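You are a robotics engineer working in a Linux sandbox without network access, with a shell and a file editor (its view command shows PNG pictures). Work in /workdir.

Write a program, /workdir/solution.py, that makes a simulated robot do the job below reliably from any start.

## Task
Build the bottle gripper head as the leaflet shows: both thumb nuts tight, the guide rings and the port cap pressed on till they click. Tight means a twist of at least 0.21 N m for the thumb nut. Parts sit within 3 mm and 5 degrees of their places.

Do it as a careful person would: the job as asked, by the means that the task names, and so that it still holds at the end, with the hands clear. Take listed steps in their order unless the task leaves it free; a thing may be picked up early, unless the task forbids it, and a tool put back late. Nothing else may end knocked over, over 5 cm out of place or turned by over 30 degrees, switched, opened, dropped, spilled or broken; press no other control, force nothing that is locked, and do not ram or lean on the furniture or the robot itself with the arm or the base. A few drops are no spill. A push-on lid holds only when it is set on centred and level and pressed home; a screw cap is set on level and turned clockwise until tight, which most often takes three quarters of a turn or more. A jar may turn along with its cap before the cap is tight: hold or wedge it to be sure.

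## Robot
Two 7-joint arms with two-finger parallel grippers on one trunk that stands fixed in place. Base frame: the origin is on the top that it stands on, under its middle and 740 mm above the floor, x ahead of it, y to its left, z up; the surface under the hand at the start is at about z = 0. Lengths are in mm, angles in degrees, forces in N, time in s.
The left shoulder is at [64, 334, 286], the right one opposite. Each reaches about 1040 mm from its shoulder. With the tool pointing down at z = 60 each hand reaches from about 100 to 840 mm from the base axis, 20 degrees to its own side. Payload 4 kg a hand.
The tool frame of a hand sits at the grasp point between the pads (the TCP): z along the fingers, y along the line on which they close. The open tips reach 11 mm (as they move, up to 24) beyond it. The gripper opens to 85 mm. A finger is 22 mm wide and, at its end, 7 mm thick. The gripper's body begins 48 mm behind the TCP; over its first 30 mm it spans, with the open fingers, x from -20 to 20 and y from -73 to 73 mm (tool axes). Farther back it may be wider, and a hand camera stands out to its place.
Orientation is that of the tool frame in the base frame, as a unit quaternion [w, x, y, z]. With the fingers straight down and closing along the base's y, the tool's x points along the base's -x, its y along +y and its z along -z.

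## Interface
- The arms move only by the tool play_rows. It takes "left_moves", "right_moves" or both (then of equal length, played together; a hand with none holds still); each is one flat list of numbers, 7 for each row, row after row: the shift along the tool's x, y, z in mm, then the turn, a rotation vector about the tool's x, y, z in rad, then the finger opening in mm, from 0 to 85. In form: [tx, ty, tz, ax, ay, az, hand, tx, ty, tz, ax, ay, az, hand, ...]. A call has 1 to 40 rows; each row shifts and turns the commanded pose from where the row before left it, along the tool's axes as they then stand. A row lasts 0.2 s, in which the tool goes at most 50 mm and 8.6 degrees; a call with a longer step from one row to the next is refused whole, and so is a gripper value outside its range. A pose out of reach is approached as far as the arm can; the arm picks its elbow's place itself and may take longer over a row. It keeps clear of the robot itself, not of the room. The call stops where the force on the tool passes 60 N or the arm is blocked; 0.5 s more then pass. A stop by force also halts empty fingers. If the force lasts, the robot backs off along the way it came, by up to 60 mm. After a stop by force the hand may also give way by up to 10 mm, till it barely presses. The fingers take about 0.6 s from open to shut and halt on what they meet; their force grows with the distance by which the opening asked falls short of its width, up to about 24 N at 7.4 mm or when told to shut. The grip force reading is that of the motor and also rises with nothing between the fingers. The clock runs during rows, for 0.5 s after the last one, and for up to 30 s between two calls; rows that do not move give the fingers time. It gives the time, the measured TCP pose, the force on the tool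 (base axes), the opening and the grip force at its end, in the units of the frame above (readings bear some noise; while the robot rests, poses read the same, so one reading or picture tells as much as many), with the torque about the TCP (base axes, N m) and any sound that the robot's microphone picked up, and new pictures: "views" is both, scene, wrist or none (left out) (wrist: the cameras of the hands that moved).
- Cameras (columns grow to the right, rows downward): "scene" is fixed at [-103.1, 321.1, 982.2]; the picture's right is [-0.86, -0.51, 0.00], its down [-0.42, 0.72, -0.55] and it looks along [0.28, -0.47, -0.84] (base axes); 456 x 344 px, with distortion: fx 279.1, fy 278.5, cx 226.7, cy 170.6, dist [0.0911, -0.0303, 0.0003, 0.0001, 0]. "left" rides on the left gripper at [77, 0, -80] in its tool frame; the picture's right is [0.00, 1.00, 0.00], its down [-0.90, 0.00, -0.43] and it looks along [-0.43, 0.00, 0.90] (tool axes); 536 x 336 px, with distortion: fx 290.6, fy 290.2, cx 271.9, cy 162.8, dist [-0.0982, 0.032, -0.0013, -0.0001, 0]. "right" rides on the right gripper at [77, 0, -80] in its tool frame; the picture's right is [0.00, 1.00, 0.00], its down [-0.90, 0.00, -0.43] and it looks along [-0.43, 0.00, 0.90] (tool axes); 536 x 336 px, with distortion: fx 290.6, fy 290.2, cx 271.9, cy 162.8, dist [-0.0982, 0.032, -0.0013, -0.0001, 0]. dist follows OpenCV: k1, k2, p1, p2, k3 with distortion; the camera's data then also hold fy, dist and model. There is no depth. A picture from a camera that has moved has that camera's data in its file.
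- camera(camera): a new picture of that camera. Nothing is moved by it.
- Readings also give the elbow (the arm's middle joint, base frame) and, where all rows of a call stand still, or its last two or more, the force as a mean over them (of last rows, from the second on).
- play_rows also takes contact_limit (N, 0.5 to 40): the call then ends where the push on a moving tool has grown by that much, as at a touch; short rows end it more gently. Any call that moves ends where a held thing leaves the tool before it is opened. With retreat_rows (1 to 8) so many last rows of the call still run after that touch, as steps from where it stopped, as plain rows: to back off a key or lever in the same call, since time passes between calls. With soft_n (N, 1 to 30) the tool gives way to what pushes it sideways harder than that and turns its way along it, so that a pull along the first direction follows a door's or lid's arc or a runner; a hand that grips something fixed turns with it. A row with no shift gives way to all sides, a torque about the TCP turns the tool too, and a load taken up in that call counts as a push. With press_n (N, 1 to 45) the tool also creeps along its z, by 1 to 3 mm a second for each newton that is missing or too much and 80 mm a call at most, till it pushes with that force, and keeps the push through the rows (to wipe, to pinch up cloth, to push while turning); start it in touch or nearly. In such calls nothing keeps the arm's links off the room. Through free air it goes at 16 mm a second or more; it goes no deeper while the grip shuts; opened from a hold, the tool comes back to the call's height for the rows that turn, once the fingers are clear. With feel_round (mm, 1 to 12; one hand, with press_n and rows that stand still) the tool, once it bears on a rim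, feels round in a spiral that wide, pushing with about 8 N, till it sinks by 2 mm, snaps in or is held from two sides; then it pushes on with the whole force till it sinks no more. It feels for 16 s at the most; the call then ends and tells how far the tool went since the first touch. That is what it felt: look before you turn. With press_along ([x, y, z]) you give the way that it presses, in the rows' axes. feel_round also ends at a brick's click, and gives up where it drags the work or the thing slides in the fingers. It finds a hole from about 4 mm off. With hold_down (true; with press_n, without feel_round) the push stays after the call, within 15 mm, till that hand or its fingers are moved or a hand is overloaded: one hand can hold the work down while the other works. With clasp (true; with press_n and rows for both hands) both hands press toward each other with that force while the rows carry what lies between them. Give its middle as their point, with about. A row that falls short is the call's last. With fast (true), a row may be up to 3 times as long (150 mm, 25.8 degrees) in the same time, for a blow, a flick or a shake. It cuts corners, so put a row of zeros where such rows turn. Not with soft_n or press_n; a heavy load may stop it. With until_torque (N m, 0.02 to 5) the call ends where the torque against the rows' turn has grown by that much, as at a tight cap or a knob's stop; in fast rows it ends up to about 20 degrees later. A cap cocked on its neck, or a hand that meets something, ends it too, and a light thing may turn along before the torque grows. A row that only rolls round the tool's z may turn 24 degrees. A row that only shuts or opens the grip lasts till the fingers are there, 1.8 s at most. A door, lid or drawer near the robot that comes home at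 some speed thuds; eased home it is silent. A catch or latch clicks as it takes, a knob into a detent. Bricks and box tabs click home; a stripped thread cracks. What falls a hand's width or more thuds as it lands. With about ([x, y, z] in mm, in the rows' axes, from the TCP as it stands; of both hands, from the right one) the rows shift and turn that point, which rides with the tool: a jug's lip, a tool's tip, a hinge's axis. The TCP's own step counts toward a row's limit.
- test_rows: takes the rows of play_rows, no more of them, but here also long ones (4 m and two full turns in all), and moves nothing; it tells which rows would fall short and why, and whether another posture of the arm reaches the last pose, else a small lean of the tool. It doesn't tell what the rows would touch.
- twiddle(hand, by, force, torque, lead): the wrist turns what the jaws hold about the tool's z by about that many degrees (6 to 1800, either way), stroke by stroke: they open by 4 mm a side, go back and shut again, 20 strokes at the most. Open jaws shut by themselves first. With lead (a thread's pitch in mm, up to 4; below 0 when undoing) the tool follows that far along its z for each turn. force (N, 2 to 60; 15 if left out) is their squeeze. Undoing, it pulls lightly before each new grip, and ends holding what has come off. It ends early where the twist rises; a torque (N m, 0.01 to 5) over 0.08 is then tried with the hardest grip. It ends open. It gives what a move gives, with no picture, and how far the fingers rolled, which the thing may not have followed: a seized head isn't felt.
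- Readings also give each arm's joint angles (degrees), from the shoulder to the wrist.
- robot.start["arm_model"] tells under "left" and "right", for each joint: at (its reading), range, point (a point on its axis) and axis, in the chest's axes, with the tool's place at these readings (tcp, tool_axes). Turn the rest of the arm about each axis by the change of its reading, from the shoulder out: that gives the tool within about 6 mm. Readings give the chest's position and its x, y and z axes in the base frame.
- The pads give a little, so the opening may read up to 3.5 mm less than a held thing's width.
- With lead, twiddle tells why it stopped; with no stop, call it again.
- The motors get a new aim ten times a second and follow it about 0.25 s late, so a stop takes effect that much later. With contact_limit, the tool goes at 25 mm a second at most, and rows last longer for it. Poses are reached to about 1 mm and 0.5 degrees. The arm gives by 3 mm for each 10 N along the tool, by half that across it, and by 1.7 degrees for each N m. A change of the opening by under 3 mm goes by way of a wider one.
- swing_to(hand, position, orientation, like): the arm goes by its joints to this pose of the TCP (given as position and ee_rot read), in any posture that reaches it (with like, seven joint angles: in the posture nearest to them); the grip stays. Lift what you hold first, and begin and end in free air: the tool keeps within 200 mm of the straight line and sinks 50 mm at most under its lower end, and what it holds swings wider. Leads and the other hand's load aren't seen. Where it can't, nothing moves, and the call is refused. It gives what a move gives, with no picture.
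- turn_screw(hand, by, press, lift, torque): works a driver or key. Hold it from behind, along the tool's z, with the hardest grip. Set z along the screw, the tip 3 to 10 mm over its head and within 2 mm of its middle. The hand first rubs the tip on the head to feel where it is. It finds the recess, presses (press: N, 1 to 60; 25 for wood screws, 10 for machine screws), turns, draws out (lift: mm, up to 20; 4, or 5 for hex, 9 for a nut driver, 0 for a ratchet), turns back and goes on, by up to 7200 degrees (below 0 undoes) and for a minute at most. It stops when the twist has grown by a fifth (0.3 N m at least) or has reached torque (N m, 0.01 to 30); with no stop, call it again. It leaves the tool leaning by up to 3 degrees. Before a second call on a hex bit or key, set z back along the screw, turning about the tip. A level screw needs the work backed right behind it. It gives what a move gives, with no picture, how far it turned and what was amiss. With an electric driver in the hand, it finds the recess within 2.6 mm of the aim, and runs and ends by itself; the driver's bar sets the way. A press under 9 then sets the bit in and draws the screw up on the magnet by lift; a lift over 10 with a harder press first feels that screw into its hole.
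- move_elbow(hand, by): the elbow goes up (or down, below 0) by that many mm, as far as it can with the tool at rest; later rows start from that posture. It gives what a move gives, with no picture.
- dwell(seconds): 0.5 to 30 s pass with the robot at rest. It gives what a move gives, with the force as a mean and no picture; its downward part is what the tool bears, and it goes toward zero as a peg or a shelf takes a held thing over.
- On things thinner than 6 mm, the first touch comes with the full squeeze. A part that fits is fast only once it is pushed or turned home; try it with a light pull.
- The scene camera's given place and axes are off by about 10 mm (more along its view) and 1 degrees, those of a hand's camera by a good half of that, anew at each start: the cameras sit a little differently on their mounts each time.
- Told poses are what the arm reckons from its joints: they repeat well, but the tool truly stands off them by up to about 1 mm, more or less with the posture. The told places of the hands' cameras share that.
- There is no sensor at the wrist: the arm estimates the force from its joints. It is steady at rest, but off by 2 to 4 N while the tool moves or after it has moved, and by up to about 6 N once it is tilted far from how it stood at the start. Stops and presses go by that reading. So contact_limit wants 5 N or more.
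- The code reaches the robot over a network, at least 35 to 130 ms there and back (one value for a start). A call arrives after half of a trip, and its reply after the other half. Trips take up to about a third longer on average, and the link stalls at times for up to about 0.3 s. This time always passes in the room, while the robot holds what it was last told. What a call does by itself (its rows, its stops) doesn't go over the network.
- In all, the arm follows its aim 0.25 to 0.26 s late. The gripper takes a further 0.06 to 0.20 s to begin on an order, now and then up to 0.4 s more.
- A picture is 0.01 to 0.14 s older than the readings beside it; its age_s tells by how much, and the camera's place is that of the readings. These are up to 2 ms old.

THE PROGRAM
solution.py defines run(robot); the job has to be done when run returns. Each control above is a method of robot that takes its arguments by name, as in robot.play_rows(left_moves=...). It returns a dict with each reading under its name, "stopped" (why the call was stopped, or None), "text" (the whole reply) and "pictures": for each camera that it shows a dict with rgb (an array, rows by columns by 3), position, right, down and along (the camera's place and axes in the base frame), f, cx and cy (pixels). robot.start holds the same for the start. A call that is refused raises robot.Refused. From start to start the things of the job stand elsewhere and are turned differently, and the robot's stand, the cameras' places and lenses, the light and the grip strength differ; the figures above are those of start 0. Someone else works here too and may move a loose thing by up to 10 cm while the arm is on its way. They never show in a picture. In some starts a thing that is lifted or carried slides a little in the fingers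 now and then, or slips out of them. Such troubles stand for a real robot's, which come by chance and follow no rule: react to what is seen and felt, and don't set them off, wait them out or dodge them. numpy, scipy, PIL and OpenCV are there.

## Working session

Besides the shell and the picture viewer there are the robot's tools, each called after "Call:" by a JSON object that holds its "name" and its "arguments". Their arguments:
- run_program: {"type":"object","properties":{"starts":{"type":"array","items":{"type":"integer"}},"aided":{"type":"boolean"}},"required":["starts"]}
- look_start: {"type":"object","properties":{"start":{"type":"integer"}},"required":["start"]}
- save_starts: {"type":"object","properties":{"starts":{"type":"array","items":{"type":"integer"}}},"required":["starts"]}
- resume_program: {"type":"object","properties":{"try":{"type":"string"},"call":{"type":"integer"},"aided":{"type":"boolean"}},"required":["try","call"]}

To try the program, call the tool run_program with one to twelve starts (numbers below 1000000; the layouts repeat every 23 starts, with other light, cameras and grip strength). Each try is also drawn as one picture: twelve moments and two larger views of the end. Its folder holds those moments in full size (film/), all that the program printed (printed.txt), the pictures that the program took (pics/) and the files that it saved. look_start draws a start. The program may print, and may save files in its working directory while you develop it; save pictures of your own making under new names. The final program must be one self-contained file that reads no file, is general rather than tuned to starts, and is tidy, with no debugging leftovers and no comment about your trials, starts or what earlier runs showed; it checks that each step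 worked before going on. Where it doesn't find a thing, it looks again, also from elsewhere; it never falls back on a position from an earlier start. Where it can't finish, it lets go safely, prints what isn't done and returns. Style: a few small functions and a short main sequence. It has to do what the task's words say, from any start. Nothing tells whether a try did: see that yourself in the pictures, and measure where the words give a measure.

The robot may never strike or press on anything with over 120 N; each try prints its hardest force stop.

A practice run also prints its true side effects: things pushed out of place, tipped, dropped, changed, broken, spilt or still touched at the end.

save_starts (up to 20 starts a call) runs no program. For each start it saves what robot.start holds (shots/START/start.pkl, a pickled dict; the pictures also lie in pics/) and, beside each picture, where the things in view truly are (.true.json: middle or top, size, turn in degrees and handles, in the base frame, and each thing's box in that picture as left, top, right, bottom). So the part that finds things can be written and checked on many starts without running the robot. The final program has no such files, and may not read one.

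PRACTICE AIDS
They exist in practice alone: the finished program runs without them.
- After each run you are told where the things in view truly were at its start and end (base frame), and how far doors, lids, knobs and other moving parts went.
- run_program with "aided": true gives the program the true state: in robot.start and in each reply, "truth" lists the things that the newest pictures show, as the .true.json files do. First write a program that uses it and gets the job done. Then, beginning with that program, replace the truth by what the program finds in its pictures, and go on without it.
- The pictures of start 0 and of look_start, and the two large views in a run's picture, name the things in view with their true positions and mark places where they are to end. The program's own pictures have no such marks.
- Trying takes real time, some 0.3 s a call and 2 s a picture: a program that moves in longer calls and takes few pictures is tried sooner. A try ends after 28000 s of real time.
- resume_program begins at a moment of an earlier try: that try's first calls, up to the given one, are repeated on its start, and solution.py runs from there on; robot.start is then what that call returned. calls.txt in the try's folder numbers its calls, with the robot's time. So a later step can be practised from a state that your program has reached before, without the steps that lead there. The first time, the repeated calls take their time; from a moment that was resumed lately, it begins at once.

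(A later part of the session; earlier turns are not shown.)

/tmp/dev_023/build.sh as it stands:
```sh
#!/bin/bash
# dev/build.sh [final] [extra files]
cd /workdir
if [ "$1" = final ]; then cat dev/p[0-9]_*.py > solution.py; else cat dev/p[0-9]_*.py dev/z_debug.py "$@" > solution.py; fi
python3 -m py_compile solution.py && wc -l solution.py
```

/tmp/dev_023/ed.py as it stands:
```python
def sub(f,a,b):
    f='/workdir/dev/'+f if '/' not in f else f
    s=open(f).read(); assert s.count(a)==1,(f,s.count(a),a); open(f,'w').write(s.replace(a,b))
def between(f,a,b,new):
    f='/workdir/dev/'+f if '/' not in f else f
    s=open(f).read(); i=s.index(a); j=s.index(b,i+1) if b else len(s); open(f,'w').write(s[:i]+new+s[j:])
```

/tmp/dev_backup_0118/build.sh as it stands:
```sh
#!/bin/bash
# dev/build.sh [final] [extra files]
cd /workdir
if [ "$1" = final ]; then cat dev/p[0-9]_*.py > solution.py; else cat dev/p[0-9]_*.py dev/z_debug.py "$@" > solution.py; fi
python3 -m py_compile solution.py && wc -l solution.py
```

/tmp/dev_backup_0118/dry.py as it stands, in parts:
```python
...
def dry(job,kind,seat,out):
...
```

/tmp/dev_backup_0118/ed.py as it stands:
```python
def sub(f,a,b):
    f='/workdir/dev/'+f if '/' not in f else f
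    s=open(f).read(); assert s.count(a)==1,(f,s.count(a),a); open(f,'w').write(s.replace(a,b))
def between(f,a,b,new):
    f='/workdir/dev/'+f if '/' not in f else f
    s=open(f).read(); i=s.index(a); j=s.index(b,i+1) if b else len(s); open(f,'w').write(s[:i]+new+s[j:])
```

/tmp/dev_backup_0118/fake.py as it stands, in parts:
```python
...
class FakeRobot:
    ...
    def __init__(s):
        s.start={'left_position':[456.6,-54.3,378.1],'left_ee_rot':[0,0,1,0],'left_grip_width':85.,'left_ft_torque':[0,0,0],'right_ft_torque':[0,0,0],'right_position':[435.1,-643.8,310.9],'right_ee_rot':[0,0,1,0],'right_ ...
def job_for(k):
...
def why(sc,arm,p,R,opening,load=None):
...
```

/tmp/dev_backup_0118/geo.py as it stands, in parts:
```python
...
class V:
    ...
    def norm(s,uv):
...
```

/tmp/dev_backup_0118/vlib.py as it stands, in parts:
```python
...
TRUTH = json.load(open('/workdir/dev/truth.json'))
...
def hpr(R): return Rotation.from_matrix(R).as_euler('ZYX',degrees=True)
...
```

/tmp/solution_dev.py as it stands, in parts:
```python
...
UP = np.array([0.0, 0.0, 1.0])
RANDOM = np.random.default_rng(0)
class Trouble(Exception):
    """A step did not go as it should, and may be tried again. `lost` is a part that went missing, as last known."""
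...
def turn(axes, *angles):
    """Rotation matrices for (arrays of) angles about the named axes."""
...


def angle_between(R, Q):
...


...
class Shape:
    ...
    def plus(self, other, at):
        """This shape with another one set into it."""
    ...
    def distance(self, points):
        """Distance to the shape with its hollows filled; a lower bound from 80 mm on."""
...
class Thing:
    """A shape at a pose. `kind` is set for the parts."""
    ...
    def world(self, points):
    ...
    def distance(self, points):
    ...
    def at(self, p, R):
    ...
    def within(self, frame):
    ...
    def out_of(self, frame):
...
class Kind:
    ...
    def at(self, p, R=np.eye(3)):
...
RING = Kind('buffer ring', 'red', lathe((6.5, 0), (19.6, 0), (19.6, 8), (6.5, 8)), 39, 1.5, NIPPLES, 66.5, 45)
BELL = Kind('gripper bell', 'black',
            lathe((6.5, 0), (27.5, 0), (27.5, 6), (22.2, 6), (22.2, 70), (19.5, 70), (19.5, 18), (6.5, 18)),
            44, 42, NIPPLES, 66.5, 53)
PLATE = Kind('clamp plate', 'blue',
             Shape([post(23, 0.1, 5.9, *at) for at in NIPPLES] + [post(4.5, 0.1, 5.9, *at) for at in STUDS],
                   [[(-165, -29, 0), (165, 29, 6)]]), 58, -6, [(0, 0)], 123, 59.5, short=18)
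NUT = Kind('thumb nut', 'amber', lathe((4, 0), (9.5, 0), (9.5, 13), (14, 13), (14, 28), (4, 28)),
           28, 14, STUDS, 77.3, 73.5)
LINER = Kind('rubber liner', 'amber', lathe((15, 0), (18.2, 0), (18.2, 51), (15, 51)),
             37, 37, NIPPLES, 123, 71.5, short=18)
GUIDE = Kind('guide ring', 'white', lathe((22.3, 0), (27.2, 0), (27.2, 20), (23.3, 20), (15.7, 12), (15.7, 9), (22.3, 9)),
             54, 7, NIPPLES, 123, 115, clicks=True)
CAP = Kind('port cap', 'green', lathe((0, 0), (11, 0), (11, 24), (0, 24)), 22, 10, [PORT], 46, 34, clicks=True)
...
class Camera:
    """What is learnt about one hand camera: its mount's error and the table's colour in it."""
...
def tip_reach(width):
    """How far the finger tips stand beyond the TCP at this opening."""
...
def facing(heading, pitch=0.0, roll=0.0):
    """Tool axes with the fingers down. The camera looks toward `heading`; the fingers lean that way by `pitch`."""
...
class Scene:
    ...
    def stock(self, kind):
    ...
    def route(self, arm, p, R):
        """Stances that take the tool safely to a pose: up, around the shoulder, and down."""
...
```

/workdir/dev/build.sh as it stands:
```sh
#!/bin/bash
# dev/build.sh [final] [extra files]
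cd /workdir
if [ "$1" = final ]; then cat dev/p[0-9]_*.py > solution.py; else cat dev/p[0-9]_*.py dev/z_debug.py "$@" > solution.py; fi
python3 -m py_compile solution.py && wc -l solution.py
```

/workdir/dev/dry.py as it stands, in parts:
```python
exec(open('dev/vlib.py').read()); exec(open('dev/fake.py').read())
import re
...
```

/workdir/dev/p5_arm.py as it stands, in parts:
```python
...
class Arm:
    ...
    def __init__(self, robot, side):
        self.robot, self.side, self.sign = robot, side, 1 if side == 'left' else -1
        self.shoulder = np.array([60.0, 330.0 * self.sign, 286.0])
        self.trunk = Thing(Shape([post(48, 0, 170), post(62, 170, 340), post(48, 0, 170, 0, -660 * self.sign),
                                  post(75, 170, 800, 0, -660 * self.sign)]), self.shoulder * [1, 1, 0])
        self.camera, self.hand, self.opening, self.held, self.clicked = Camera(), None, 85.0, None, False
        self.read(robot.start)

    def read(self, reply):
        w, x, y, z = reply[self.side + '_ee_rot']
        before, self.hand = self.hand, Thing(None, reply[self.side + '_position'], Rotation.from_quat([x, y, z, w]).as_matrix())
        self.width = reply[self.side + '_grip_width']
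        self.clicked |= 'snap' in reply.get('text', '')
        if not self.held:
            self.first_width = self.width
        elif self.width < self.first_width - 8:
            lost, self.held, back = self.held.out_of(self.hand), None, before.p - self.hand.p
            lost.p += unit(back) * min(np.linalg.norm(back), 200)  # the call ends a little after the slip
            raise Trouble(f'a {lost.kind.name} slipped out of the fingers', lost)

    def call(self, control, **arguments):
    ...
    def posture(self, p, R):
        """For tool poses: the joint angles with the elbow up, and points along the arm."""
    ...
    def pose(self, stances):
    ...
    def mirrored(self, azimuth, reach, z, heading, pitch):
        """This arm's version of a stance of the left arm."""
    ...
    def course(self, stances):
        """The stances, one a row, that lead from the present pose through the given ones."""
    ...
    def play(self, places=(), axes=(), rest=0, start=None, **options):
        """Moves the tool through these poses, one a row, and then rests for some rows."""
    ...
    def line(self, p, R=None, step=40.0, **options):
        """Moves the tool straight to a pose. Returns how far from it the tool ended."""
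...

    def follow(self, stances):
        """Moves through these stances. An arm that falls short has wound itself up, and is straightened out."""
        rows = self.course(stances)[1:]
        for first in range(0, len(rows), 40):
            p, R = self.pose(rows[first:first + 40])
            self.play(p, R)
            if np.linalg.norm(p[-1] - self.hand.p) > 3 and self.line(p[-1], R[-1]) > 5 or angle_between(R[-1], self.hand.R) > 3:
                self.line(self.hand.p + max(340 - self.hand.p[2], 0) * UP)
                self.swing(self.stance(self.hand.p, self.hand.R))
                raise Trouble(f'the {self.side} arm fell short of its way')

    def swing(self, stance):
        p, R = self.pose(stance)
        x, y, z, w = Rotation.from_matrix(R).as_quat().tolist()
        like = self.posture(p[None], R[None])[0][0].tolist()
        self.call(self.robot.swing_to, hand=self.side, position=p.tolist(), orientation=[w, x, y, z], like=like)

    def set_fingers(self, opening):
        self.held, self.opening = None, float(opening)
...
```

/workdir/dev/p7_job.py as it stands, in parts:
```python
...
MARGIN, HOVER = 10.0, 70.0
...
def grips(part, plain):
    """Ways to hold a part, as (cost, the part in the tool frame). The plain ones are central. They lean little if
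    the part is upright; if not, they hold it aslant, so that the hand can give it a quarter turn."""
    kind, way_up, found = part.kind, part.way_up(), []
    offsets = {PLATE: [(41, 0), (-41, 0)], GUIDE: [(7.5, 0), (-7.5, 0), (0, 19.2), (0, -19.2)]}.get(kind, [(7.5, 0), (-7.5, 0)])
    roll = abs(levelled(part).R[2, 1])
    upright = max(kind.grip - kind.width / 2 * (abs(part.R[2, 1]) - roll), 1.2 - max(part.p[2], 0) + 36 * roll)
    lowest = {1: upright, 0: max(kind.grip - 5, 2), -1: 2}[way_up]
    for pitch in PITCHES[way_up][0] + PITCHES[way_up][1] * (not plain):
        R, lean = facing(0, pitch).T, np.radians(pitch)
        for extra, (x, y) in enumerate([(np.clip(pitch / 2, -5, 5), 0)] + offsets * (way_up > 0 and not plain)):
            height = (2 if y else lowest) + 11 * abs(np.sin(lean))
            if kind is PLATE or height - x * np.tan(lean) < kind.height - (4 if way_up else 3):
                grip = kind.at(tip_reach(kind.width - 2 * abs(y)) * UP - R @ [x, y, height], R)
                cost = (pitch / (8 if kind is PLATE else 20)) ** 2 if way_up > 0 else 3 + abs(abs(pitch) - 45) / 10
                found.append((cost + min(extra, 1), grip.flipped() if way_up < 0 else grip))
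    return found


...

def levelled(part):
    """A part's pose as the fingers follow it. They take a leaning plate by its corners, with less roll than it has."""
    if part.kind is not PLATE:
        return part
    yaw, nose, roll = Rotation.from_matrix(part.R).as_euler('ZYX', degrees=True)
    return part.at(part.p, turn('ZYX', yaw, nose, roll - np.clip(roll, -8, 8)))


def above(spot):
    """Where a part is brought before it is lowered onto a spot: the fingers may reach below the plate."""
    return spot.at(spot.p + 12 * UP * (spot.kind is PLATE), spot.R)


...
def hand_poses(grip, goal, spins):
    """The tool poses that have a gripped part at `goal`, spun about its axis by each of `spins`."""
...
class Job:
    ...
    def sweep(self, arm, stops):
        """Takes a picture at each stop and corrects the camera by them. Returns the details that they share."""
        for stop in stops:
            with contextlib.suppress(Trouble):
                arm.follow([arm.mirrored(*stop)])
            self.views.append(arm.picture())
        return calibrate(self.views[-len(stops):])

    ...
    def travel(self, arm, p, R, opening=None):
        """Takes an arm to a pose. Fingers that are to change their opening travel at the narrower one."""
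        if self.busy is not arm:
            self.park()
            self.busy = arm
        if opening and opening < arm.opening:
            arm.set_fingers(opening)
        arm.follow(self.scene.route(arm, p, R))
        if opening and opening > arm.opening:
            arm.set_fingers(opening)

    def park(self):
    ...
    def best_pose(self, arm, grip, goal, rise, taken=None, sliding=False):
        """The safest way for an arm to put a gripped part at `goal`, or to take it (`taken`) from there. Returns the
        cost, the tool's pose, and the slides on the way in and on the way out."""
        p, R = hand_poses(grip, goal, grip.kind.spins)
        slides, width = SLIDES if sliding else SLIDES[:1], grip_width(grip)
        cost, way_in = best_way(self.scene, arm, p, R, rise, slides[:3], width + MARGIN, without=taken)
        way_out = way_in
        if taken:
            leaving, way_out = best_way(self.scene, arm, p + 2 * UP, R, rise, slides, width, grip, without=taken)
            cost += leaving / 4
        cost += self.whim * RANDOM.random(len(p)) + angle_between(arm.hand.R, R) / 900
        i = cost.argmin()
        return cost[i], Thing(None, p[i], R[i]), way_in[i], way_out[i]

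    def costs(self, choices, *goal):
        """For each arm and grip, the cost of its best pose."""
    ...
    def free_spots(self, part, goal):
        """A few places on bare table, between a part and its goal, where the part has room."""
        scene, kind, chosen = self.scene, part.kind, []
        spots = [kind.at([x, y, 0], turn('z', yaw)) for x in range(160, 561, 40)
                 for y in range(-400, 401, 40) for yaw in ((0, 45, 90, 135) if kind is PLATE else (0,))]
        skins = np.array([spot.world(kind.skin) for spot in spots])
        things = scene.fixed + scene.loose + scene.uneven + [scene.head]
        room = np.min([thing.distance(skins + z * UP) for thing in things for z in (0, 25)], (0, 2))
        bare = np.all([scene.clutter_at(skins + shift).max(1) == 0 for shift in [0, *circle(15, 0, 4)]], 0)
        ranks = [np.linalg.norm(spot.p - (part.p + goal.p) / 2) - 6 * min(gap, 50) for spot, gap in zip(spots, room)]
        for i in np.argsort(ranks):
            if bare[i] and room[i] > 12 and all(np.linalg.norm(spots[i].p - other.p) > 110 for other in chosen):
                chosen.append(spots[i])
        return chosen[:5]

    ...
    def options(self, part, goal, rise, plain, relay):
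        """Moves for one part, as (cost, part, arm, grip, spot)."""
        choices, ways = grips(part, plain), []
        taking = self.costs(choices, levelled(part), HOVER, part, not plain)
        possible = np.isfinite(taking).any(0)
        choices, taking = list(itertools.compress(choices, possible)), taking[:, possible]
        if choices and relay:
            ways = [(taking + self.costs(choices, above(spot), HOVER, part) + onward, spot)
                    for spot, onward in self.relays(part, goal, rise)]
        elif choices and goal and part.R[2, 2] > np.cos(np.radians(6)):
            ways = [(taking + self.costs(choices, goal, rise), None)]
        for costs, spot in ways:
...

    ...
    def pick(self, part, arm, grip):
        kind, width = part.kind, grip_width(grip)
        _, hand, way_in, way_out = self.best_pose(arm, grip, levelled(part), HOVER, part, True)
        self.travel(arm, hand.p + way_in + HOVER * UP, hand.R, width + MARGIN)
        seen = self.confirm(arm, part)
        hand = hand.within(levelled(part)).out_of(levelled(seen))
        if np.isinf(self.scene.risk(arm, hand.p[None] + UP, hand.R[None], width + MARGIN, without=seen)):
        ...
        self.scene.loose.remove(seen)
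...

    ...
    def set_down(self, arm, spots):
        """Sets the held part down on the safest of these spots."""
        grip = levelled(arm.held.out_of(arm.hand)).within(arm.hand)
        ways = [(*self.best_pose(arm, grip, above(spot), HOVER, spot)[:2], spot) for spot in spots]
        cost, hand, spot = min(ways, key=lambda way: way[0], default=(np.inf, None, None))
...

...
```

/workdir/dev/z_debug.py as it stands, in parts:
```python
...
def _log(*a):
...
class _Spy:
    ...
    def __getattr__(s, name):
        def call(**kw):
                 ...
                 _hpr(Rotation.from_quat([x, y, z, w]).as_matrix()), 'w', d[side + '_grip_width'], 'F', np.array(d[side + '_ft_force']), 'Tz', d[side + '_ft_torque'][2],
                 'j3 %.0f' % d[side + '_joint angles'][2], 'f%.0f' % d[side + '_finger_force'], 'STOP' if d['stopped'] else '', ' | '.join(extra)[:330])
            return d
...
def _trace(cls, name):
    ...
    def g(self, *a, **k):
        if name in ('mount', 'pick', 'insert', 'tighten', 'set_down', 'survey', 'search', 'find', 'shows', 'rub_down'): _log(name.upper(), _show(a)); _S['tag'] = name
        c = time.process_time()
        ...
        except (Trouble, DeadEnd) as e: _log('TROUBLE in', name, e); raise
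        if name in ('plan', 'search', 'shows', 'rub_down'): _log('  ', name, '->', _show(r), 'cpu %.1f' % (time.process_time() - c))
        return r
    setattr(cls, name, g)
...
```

```bash
cd /workdir; python3 - <<'E'
exec(open('dev/ed.py').read())
f='dev/p5_arm.py'
sub(f,'''        self.camera, self.hand, self.opening, self.held, self.clicked = Camera(), None, 85.0, None, False
''','''        self.camera, self.hand, self.opening, self.held = Camera(), None, 85.0, None
        self.clicked = self.stuck = False
''')
sub(f,'''        self.width = reply[self.side + '_grip_width']
''','''        self.width, self.joints = reply[self.side + '_grip_width'], reply[self.side + '_joint angles']
''')
between(f,'    def follow(self, stances):','    def swing(self, stance):','''    def follow(self, stances):
        """Moves through these stances, unless the arm gets stuck at the end of a joint."""
        rows = self.course(stances)[1:]
        for first in range(0, len(rows), 40):
            p, R = self.pose(rows[first:first + 40])
            self.play(p, R)
            if np.linalg.norm(p[-1] - self.hand.p) > 3 and self.line(p[-1], R[-1]) > 5 or angle_between(R[-1], self.hand.R) > 3:
                self.stuck = True
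                return False
        return True

    def wound_up(self):
        """Whether the arm has drifted far from the posture that its moves are planned for."""
        planned, _ = self.posture(self.hand.p[None], self.hand.R[None])
        return self.stuck or abs(self.joints[0] - planned[0, 0]) > 90

''')
sub(f,'''orientation=[w, x, y, z], like=like)
''','''orientation=[w, x, y, z], like=like)
        self.stuck = False
''')
f='dev/p7_job.py'
sub(f,'''            with contextlib.suppress(Trouble):
                arm.follow([arm.mirrored(*stop)])
''','''            arm.follow([arm.mirrored(*stop)])
''')
sub(f,'''        arm.follow(self.scene.route(arm, p, R))
        if opening and opening > arm.opening:
            arm.set_fingers(opening)
''','''        if arm.wound_up():
            self.unwind(arm)
        if not arm.follow(self.scene.route(arm, p, R)):
            raise Trouble(f'the {arm.side} arm fell short of its way')
        if opening and opening > arm.opening:
            arm.set_fingers(opening)

    def unwind(self, arm):
        """Swings the joints back, in the open and with the upper arm upright, where that hardly moves the hand."""
        stance = arm.mirrored(30, 310, 420, 180, 0)
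        if not arm.follow(self.scene.route(arm, *arm.pose(stance))):
            arm.line(arm.hand.p + max(400 - arm.hand.p[2], 0) * UP)
        arm.call(arm.robot.move_elbow, hand=arm.side, by=200)
        arm.swing(stance)
''')
sub(f,'''        things = scene.fixed + scene.loose + scene.uneven + [scene.head]
        room = np.min([thing.distance(skins + z * UP) for thing in things for z in (0, 25)], (0, 2))
''','''        things = [(thing, 0) for thing in scene.fixed + scene.loose + [scene.head]] + [(thing, 35) for thing in scene.uneven]
        room = np.min([thing.distance(skins + z * UP) - margin for thing, margin in things for z in (0, 25)], (0, 2))
''')
sub('dev/z_debug.py',"'j3 %.0f' % d[side + '_joint angles'][2]","'j %.0f %.0f %.0f' % tuple(d[side + '_joint angles'][:3])")
sub('dev/z_debug.py',"'shows', 'rub_down'): _log(name.upper()","'shows', 'rub_down', 'unwind'): _log(name.upper()")
sub('dev/z_debug.py',"'search', 'shows', 'rub_down'):\n    if hasattr","'search', 'shows', 'rub_down', 'unwind'):\n    if hasattr")
sub('dev/fake.py',"'left_grip_width':85.,","'left_grip_width':85.,'left_joint angles':[0]*7,'right_joint angles':[0]*7,")
E
sed -n '/def follow/,/def set_fingers/p' dev/p5_arm.py; cat dev/dry.py; cat dev/f.sh
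python3 - <<'E'
exec(open('dev/vlib.py').read())
for k in range(23):
    t=TRUTH[str(k)] if str(k) in TRUTH else None
    print(k,[ (x.get('tilt'),x['centre'],x.get('foot_top_z')) for x in (t.values() if isinstance(t,dict) else t) if isinstance(x,dict) and 'plate' in x.get('name','')] if t else None)
E
```

```text
    def follow(self, stances):
        """Moves through these stances, unless the arm gets stuck at the end of a joint."""
        rows = self.course(stances)[1:]
        for first in range(0, len(rows), 40):
            p, R = self.pose(rows[first:first + 40])
            self.play(p, R)
            if np.linalg.norm(p[-1] - self.hand.p) > 3 and self.line(p[-1], R[-1]) > 5 or angle_between(R[-1], self.hand.R) > 3:
                self.stuck = True
                return False
        return True

    def wound_up(self):
        """Whether the arm has drifted far from the posture that its moves are planned for."""
        planned, _ = self.posture(self.hand.p[None], self.hand.R[None])
        return self.stuck or abs(self.joints[0] - planned[0, 0]) > 90

    def swing(self, stance):
        p, R = self.pose(stance)
        x, y, z, w = Rotation.from_matrix(R).as_quat().tolist()
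        like = self.posture(p[None], R[None])[0][0].tolist()
        self.call(self.robot.swing_to, hand=self.side, position=p.tolist(), orientation=[w, x, y, z], like=like)
        self.stuck = False

    def set_fingers(self, opening):
exec(open('dev/vlib.py').read()); exec(open('dev/fake.py').read())
import re
def gname(g):
    pitch=round(np.degrees(np.arcsin(g.R.T[0,2]))); x,y,_=g.R.T@(tip_reach(grip_width(g))*UP-g.p)
    return f'{pitch or ""}'+('' if abs(x)<5.1 else 'x')+('' if abs(y)<1 else 'w')
def dry(job,kind,seat,out):
    sc=job.scene; s=kind.name.split()[0][:3]
    def go(arm,p,R):
        if job.busy is not arm:
            b=job.busy; q=b.pose(b.mirrored(90,360,400,180,0)); sc.route(b,*q); b.hand=Thing(None,*q); job.busy=arm
        try: sc.route(arm,p,R)
        except Trouble: out.append(f'NOWAY{arm.stance(arm.hand.p,arm.hand.R).round()}->{arm.stance(p,R).round()}')
        arm.hand=Thing(None,p,R)
    try:
        for leg in range(4):
            rise=kind.entry-seat[2]-kind.short+55
            part,arm,grip,spot=job.plan(sc.stock(kind),job.seat(kind,seat),rise)
            c,h,wi,wo=job.best_pose(arm,grip,levelled(part),HOVER,part,True); arm.width=grip_width(grip)+10; go(arm,h.p+wi+HOVER*UP,h.R); arm.hand=Thing(None,h.p+wo+HOVER*UP,h.R)
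            sc.loose.remove(part); arm.held=grip; arm.opening=0; arm.width=grip_width(grip)
            c2,h,*_=job.best_pose(arm,grip,above(spot) if spot else job.seat(kind,seat),HOVER if spot else rise); go(arm,h.p+(HOVER if spot else rise)*UP,h.R); arm.held=None
            s+=f':{arm.side[0]}{gname(grip)}{"i" if wi.any() else ""}{"o" if wo.any() else ""}({c:.0f},{c2:.0f})'
            if spot is None: break
            sc.loose.append(spot)
    except Trouble as e: s+=':'+str(e); job.busy.held=None
    return s
if __name__=='__main__' and len(sys.argv)>1:
  for k in map(int,sys.argv[1:]):
    job=job_for(k); sc=job.scene; out=[]; t0=time.time()
    for o in TRUTH[str(k)]:
        if o['name'] in KINDS and not any(np.hypot(*(p.p[:2]-o['centre'][:2]))<10 for p in sc.loose): sc.loose.append(KINDS[o['name']].at([*o['centre'][:2],0]))
    for kind in (RING,BELL,PLATE,NUT,LINER,GUIDE,CAP):
        for seat in kind.seats:
            s=dry(job,kind,seat,out)
            sc.head.shape=sc.head.shape.plus(kind.shape,seat)
            if not re.fullmatch(r'\w+:[lr]-?(7|14|22)?\([012],[012]\)',s) or kind is PLATE: out.append(s)
    print(k,'%.0fs'%(time.time()-t0),' '.join(out),flush=True)
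#!/bin/bash
sed 's/stops so far: [0-9]*, the hardest at [0-9]* N//; s/{.contact_limit.: \([0-9]*\)}/cl\1/; s/play_ //; s/  */ /g; s/ Tz [-0-9.]*//; s/the commanded pose is now the measured one//; s/ \[0\. 0\. 0\.\]//g' | grep -v "picture v\|TROUBLE in mount" | cut -c1-${1:-180}
0 [(13, [396.0, -27.0, 15.0], [0.0, 30.0])]
1 [(0, [344.0, 159.0, 17.0], [14.0, 20.0])]
2 [(3, [350.0, -179.0, 11.0], [0.0, 22.0])]
3 [(0, [404.0, 22.0, 17.0], [14.0, 20.0])]
4 [(11, [352.0, 285.0, 15.0], [0.0, 29.0])]
5 [(0, [340.0, 380.0, 17.0], [14.0, 20.0])]
6 [(19, [418.0, -160.0, 16.0], [0.0, 32.0])]
7 [(4, [443.0, -102.0, 15.0], [0.0, 29.0])]
8 [(0, [255.0, 85.0, 17.0], [14.0, 20.0])]
9 [(0, [374.0, 347.0, 17.0], [14.0, 20.0])]
10 [(0, [390.0, 24.0, 17.0], [14.0, 20.0])]
11 [(19, [308.0, 20.0, 12.0], [0.0, 25.0])]
12 [(15, [429.0, 1.0, 12.0], [0.0, 25.0])]
13 [(3, [352.0, 245.0, 12.0], [0.0, 23.0])]
14 [(13, [426.0, -47.0, 15.0], [0.0, 29.0])]
15 [(12, [371.0, -117.0, 16.0], [0.0, 31.0])]
16 [(0, [385.0, -166.0, 17.0], [14.0, 20.0])]
17 [(0, [386.0, 120.0, 17.0], [14.0, 20.0])]
18 [(0, [390.0, 330.0, 17.0], [14.0, 20.0])]
19 [(0, [390.0, 330.0, 17.0], [14.0, 20.0])]
20 [(13, [359.0, 135.0, 14.0], [0.0, 29.0])]
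21 [(0, [390.0, 330.0, 17.0], [14.0, 20.0])]
22 [(0, [292.0, 53.0, 17.0], [14.0, 20.0])]
```

```bash
cd /workdir; python3 - <<'E'
exec(open('dev/ed.py').read())
sub('dev/p5_arm.py','''                self.stuck = True
                return False
''','''                self.stuck = True
                self.line(self.hand.p + max(400 - self.hand.p[2], 0) * UP)
                return False
''')
sub('dev/p5_arm.py','''unless the arm gets stuck at the end of a joint."""''','''and tells whether it got there. An arm that falls short rises into the open."""''')
sub('dev/p7_job.py','''        if not arm.follow(self.scene.route(arm, *arm.pose(stance))):
            arm.line(arm.hand.p + max(400 - arm.hand.p[2], 0) * UP)
''','''        arm.follow(self.scene.route(arm, *arm.pose(stance)))
''')
E
export OMP_NUM_THREADS=1; (timeout 560 python3 dev/dry.py 0 4 6 11 2 > /tmp/o0.txt 2>&1 &  timeout 560 python3 dev/dry.py 12 14 15 20 7 > /tmp/o1.txt 2>&1; wait); cat /tmp/o0.txt /tmp/o1.txt
```

```text
0 78s cla:r(0,0):r(0,1) por:l14x(1,1)
4 30s cla:lxo(3,0):l(0,1)
6 101s cla:r(0,0):l(0,1) por:r14(1,0):l(0,1)
11 30s cla:a clamp plate cannot be gripped where it is
2 154s cla:lx(1,0) rub:l7(2,0):l-14(0,0) por:r(0,0):l(0,1)
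12 50s cla:l(0,0):l(0,1) rub:r33(1,1)
14 47s cla:r(0,0):l(0,1) por:r22x(0,2)
15 129s cla:l(0,0):l(0,1) gui:r33(1,0) por:r33(1,2)
20 45s cla:l(0,0):l(0,1)
7 63s buf:r-33x(1,2) cla:l(0,1) thu:l14x(1,0) rub:r14x(2,0)
```

```bash
cd /workdir; cat > /tmp/t23.py <<'E'
exec(open('dev/vlib.py').read()); exec(open('dev/fake.py').read())
k=int(sys.argv[1]); job=job_for(k); sc=job.scene
for kind in (RING,BELL):
    sc.loose=[p for p in sc.loose if p.kind is not kind]
    for seat in kind.seats: sc.head.shape=sc.head.shape.plus(kind.shape,seat)
pl=sc.stock(PLATE)[0]; print(pl.p,hpr(pl.R),sc.head.p,hpr(sc.head.R)); print([ (s.p,hpr(s.R)[0]) for s in job.free_spots(pl,sc.head)])
ch=grips(pl,False); print(job.costs(ch,levelled(pl),HOVER,pl,True).round(1))
sc.loose.remove(pl)
for c,g in ch[:3]:
    p,R=hand_poses(g,levelled(pl),[0,180])
    for a in job.arms:
        for i in (0,1): print(a.side,p[i],why(sc,a,p[i],R[i],68))
E
python3 /tmp/t23.py 11
```

```text
[309.36  20.21   9.95] [ 83.31   0.26 -18.48] [215.32 -50.02   0.  ] [-90.01   0.     0.  ]
[(array([160., 240.,   0.]), np.float64(45.00000000000001)), (array([280., 280.,   0.]), np.float64(0.0)), (array([400., 280.,   0.]), np.float64(0.0)), (array([200., 360.,   0.]), np.float64(89.99999999999999)), (array([320., 400.,   0.]), np.float64(45.00000000000001))]
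[[inf inf inf inf inf inf inf inf inf inf inf inf inf inf inf inf inf inf inf inf inf inf inf inf inf inf inf inf inf inf inf inf inf]
 [inf inf inf inf inf inf inf inf inf inf inf inf inf inf inf inf inf inf inf inf inf inf inf inf inf inf inf inf inf inf inf inf inf]]
left [306.19  20.66  27.23] ([('head', -11.0)], 'links', [59, 139], 'j', array([ 58.,  36.,   0., 124.,  31.,  16.,   9.]))
left [306.19  20.66  27.23] ([('head', -11.0)], 'links', [59, 139], 'j', array([  58.,   36.,    0.,  124.,   31.,   16., -171.]))
right [306.19  20.66  27.23] ([('head', -11.0)], 'links', [52, 144], 'j', array([ 62.,  39.,   0., 114.,  24.,  25., 180.]))
right [306.19  20.66  27.23] ([('head', -11.0)], 'links', [52, 144], 'j', array([ 62.,  39.,   0., 114.,  24.,  25.,  -0.]))
left [310.96  61.38  27.04] ([('head', -4.0)], 'links', [68, 132], 'j', array([ 53.,  34.,   0., 129.,  40.,  11.,   4.]))
left [301.42 -20.06  27.42] ([('head', -4.2)], 'links', [51, 146], 'j', array([  62.,   38.,    0.,  118.,   25.,   20., -168.]))
right [310.96  61.38  27.04] ([('head', -4.0)], 'links', [51, 140], 'j', array([  64.,   42.,    0.,  107.,   20.,   30., -178.]))
right [301.42 -20.06  27.42] ([('head', -4.2)], 'links', [54, 148], 'j', array([ 60.,  37.,   0., 122.,  29.,  20.,  -4.]))
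left [301.42 -20.06  27.42] ([('head', -4.2)], 'links', [51, 146], 'j', array([ 62.,  38.,   0., 118.,  25.,  20.,  12.]))
left [310.96  61.38  27.04] ([('head', -4.0)], 'links', [68, 132], 'j', array([  53.,   34.,    0.,  129.,   40.,   11., -176.]))
right [301.42 -20.06  27.42] ([('head', -4.2)], 'links', [54, 148], 'j', array([ 60.,  37.,   0., 122.,  29.,  20., 176.]))
right [310.96  61.38  27.04] ([('head', -4.0)], 'links', [51, 140], 'j', array([ 64.,  42.,   0., 107.,  20.,  30.,   2.]))
```

```bash
cd /workdir; python3 - <<'E'
exec(open('dev/ed.py').read())
f='dev/p7_job.py'
sub(f,'''    roll = abs(levelled(part).R[2, 1])
    upright = max(kind.grip - kind.width / 2 * (abs(part.R[2, 1]) - roll), 1.2 - max(part.p[2], 0) + 36 * roll)
''','''    upright = max(kind.grip, 1.2 - max(part.p[2] - kind.width / 2 * abs(part.R[2, 1]), 0))
''')
between(f,'def levelled(part):','def above(spot):','''def levelled(part):
    """The poses of a part that the fingers may follow, the best first. They take a leaning plate by its corners, so
    its poses are tipped back about its lower edge: a little or, where room is short, all the way."""
    if part.kind is not PLATE:
        return [part]
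    roll = np.arcsin(part.R[2, 1])
    tips = sorted({np.clip(roll, -most, most) for most in np.radians([8, 13, 90])}, key=abs)
    return [part.at(part.p + (7 * abs(roll - tip) - 29 * abs(tip)) * UP, part.R @ turn('x', -np.degrees(tip))) for tip in tips]


''')
sub(f,'''        p, R = hand_poses(grip, goal, grip.kind.spins)
        slides, width''','''        p, R = map(np.vstack, zip(*[hand_poses(grip, pose, grip.kind.spins) for pose in levelled(goal)]))
        slides, width''')
sub(f,'''        cost += self.whim * RANDOM.random(len(p)) + angle_between(arm.hand.R, R) / 900
''','''        cost += 3 * (np.arange(len(p)) // len(grip.kind.spins)) + angle_between(arm.hand.R, R) / 900
        cost += self.whim * RANDOM.random(len(p))
''')
sub(f,"self.costs(choices, levelled(part), HOVER, part, not plain)","self.costs(choices, part, HOVER, part, not plain)")
sub(f,"self.best_pose(arm, grip, levelled(part), HOVER, part, True)","self.best_pose(arm, grip, part, HOVER, part, True)")
sub(f,"hand = hand.within(levelled(part)).out_of(levelled(seen))","hand = hand.within(part).out_of(seen)")
sub(f,'''        grip = levelled(arm.held.out_of(arm.hand)).within(arm.hand)
''','''        level = Thing(None, UP, facing(0))
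        grip = levelled(arm.held.out_of(level))[-1].within(level)
''')
sub('dev/dry.py','levelled(part)','part')
sub('dev/dry.py',"""({c:.0f},{c2:.0f})'""","""({c:.0f},{c2:.0f}){roll}'""")
sub('dev/dry.py',"sc.loose.remove(part); arm.held=grip;","roll=' roll %.0f tips %.1f'%(np.degrees(np.arcsin(h.R[2,1])),min(h.world([0,s*36,tip_reach(58)])[2] for s in (1,-1)))*(kind is PLATE) if kind is PLATE else ''; sc.loose.remove(part); arm.held=grip;")
sub('dev/dry.py',"    for kind in (RING,BELL,PLATE,NUT,LINER,GUIDE,CAP):","    for kind in (RING,BELL,PLATE,NUT,LINER,GUIDE,CAP)[:int(os.environ.get('N',7))]:")
E
export OMP_NUM_THREADS=1 N=3; (timeout 560 python3 dev/dry.py 0 4 6 11 2 13 1 > /tmp/o0.txt 2>&1 &  timeout 560 python3 dev/dry.py 12 14 15 20 7 8 22 > /tmp/o1.txt 2>&1; wait); cat /tmp/o0.txt /tmp/o1.txt
```

```text
0 27s cla:r(0,0) roll -3 tips 1.2:r(0,1) roll 0 tips 1.2
4 17s cla:lxo(3,0) roll 3 tips 2.7:l(0,1) roll 0 tips 1.2
6 21s cla:r(0,0) roll -11 tips 1.1:l(0,1) roll 0 tips 1.2
11 24s cla:rx(5,0) roll 5 tips 0.9:r(0,1) roll 0 tips 1.2
2 12s cla:lx(1,0) roll -0 tips 3.9
13 18s cla:rxo(1,0) roll 0 tips 4.6
1 8s cla:l(0,1) roll 0 tips 6.4
12 25s cla:l(0,0) roll 7 tips 1.1:l(0,1) roll 0 tips 1.2
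14 24s cla:r(0,0) roll -4 tips 1.2:l(0,1) roll 0 tips 1.2
15 26s cla:l(0,0) roll -3 tips 1.2:l(0,1) roll 0 tips 1.2
20 27s cla:l(0,0) roll 4 tips 1.2:l(0,1) roll 0 tips 1.2
7 22s buf:r-33x(1,2) cla:l(0,1) roll -0 tips 6.2
8 50s buf:r(0,0):r7(1,1) gri:l22xo(2,0) cla:r(0,1) roll 0 tips 1.2
22 41s buf:l(0,0):l7(1,1) cla:l(0,1) roll 0 tips 1.2
```

```bash
cd /workdir; dev/build.sh; python3 -c "import ast;ast.parse(open('solution.py').read())"; python3 -m pyflakes /tmp/_all.py 2>/dev/null | head
```

```text
1446 solution.py
```

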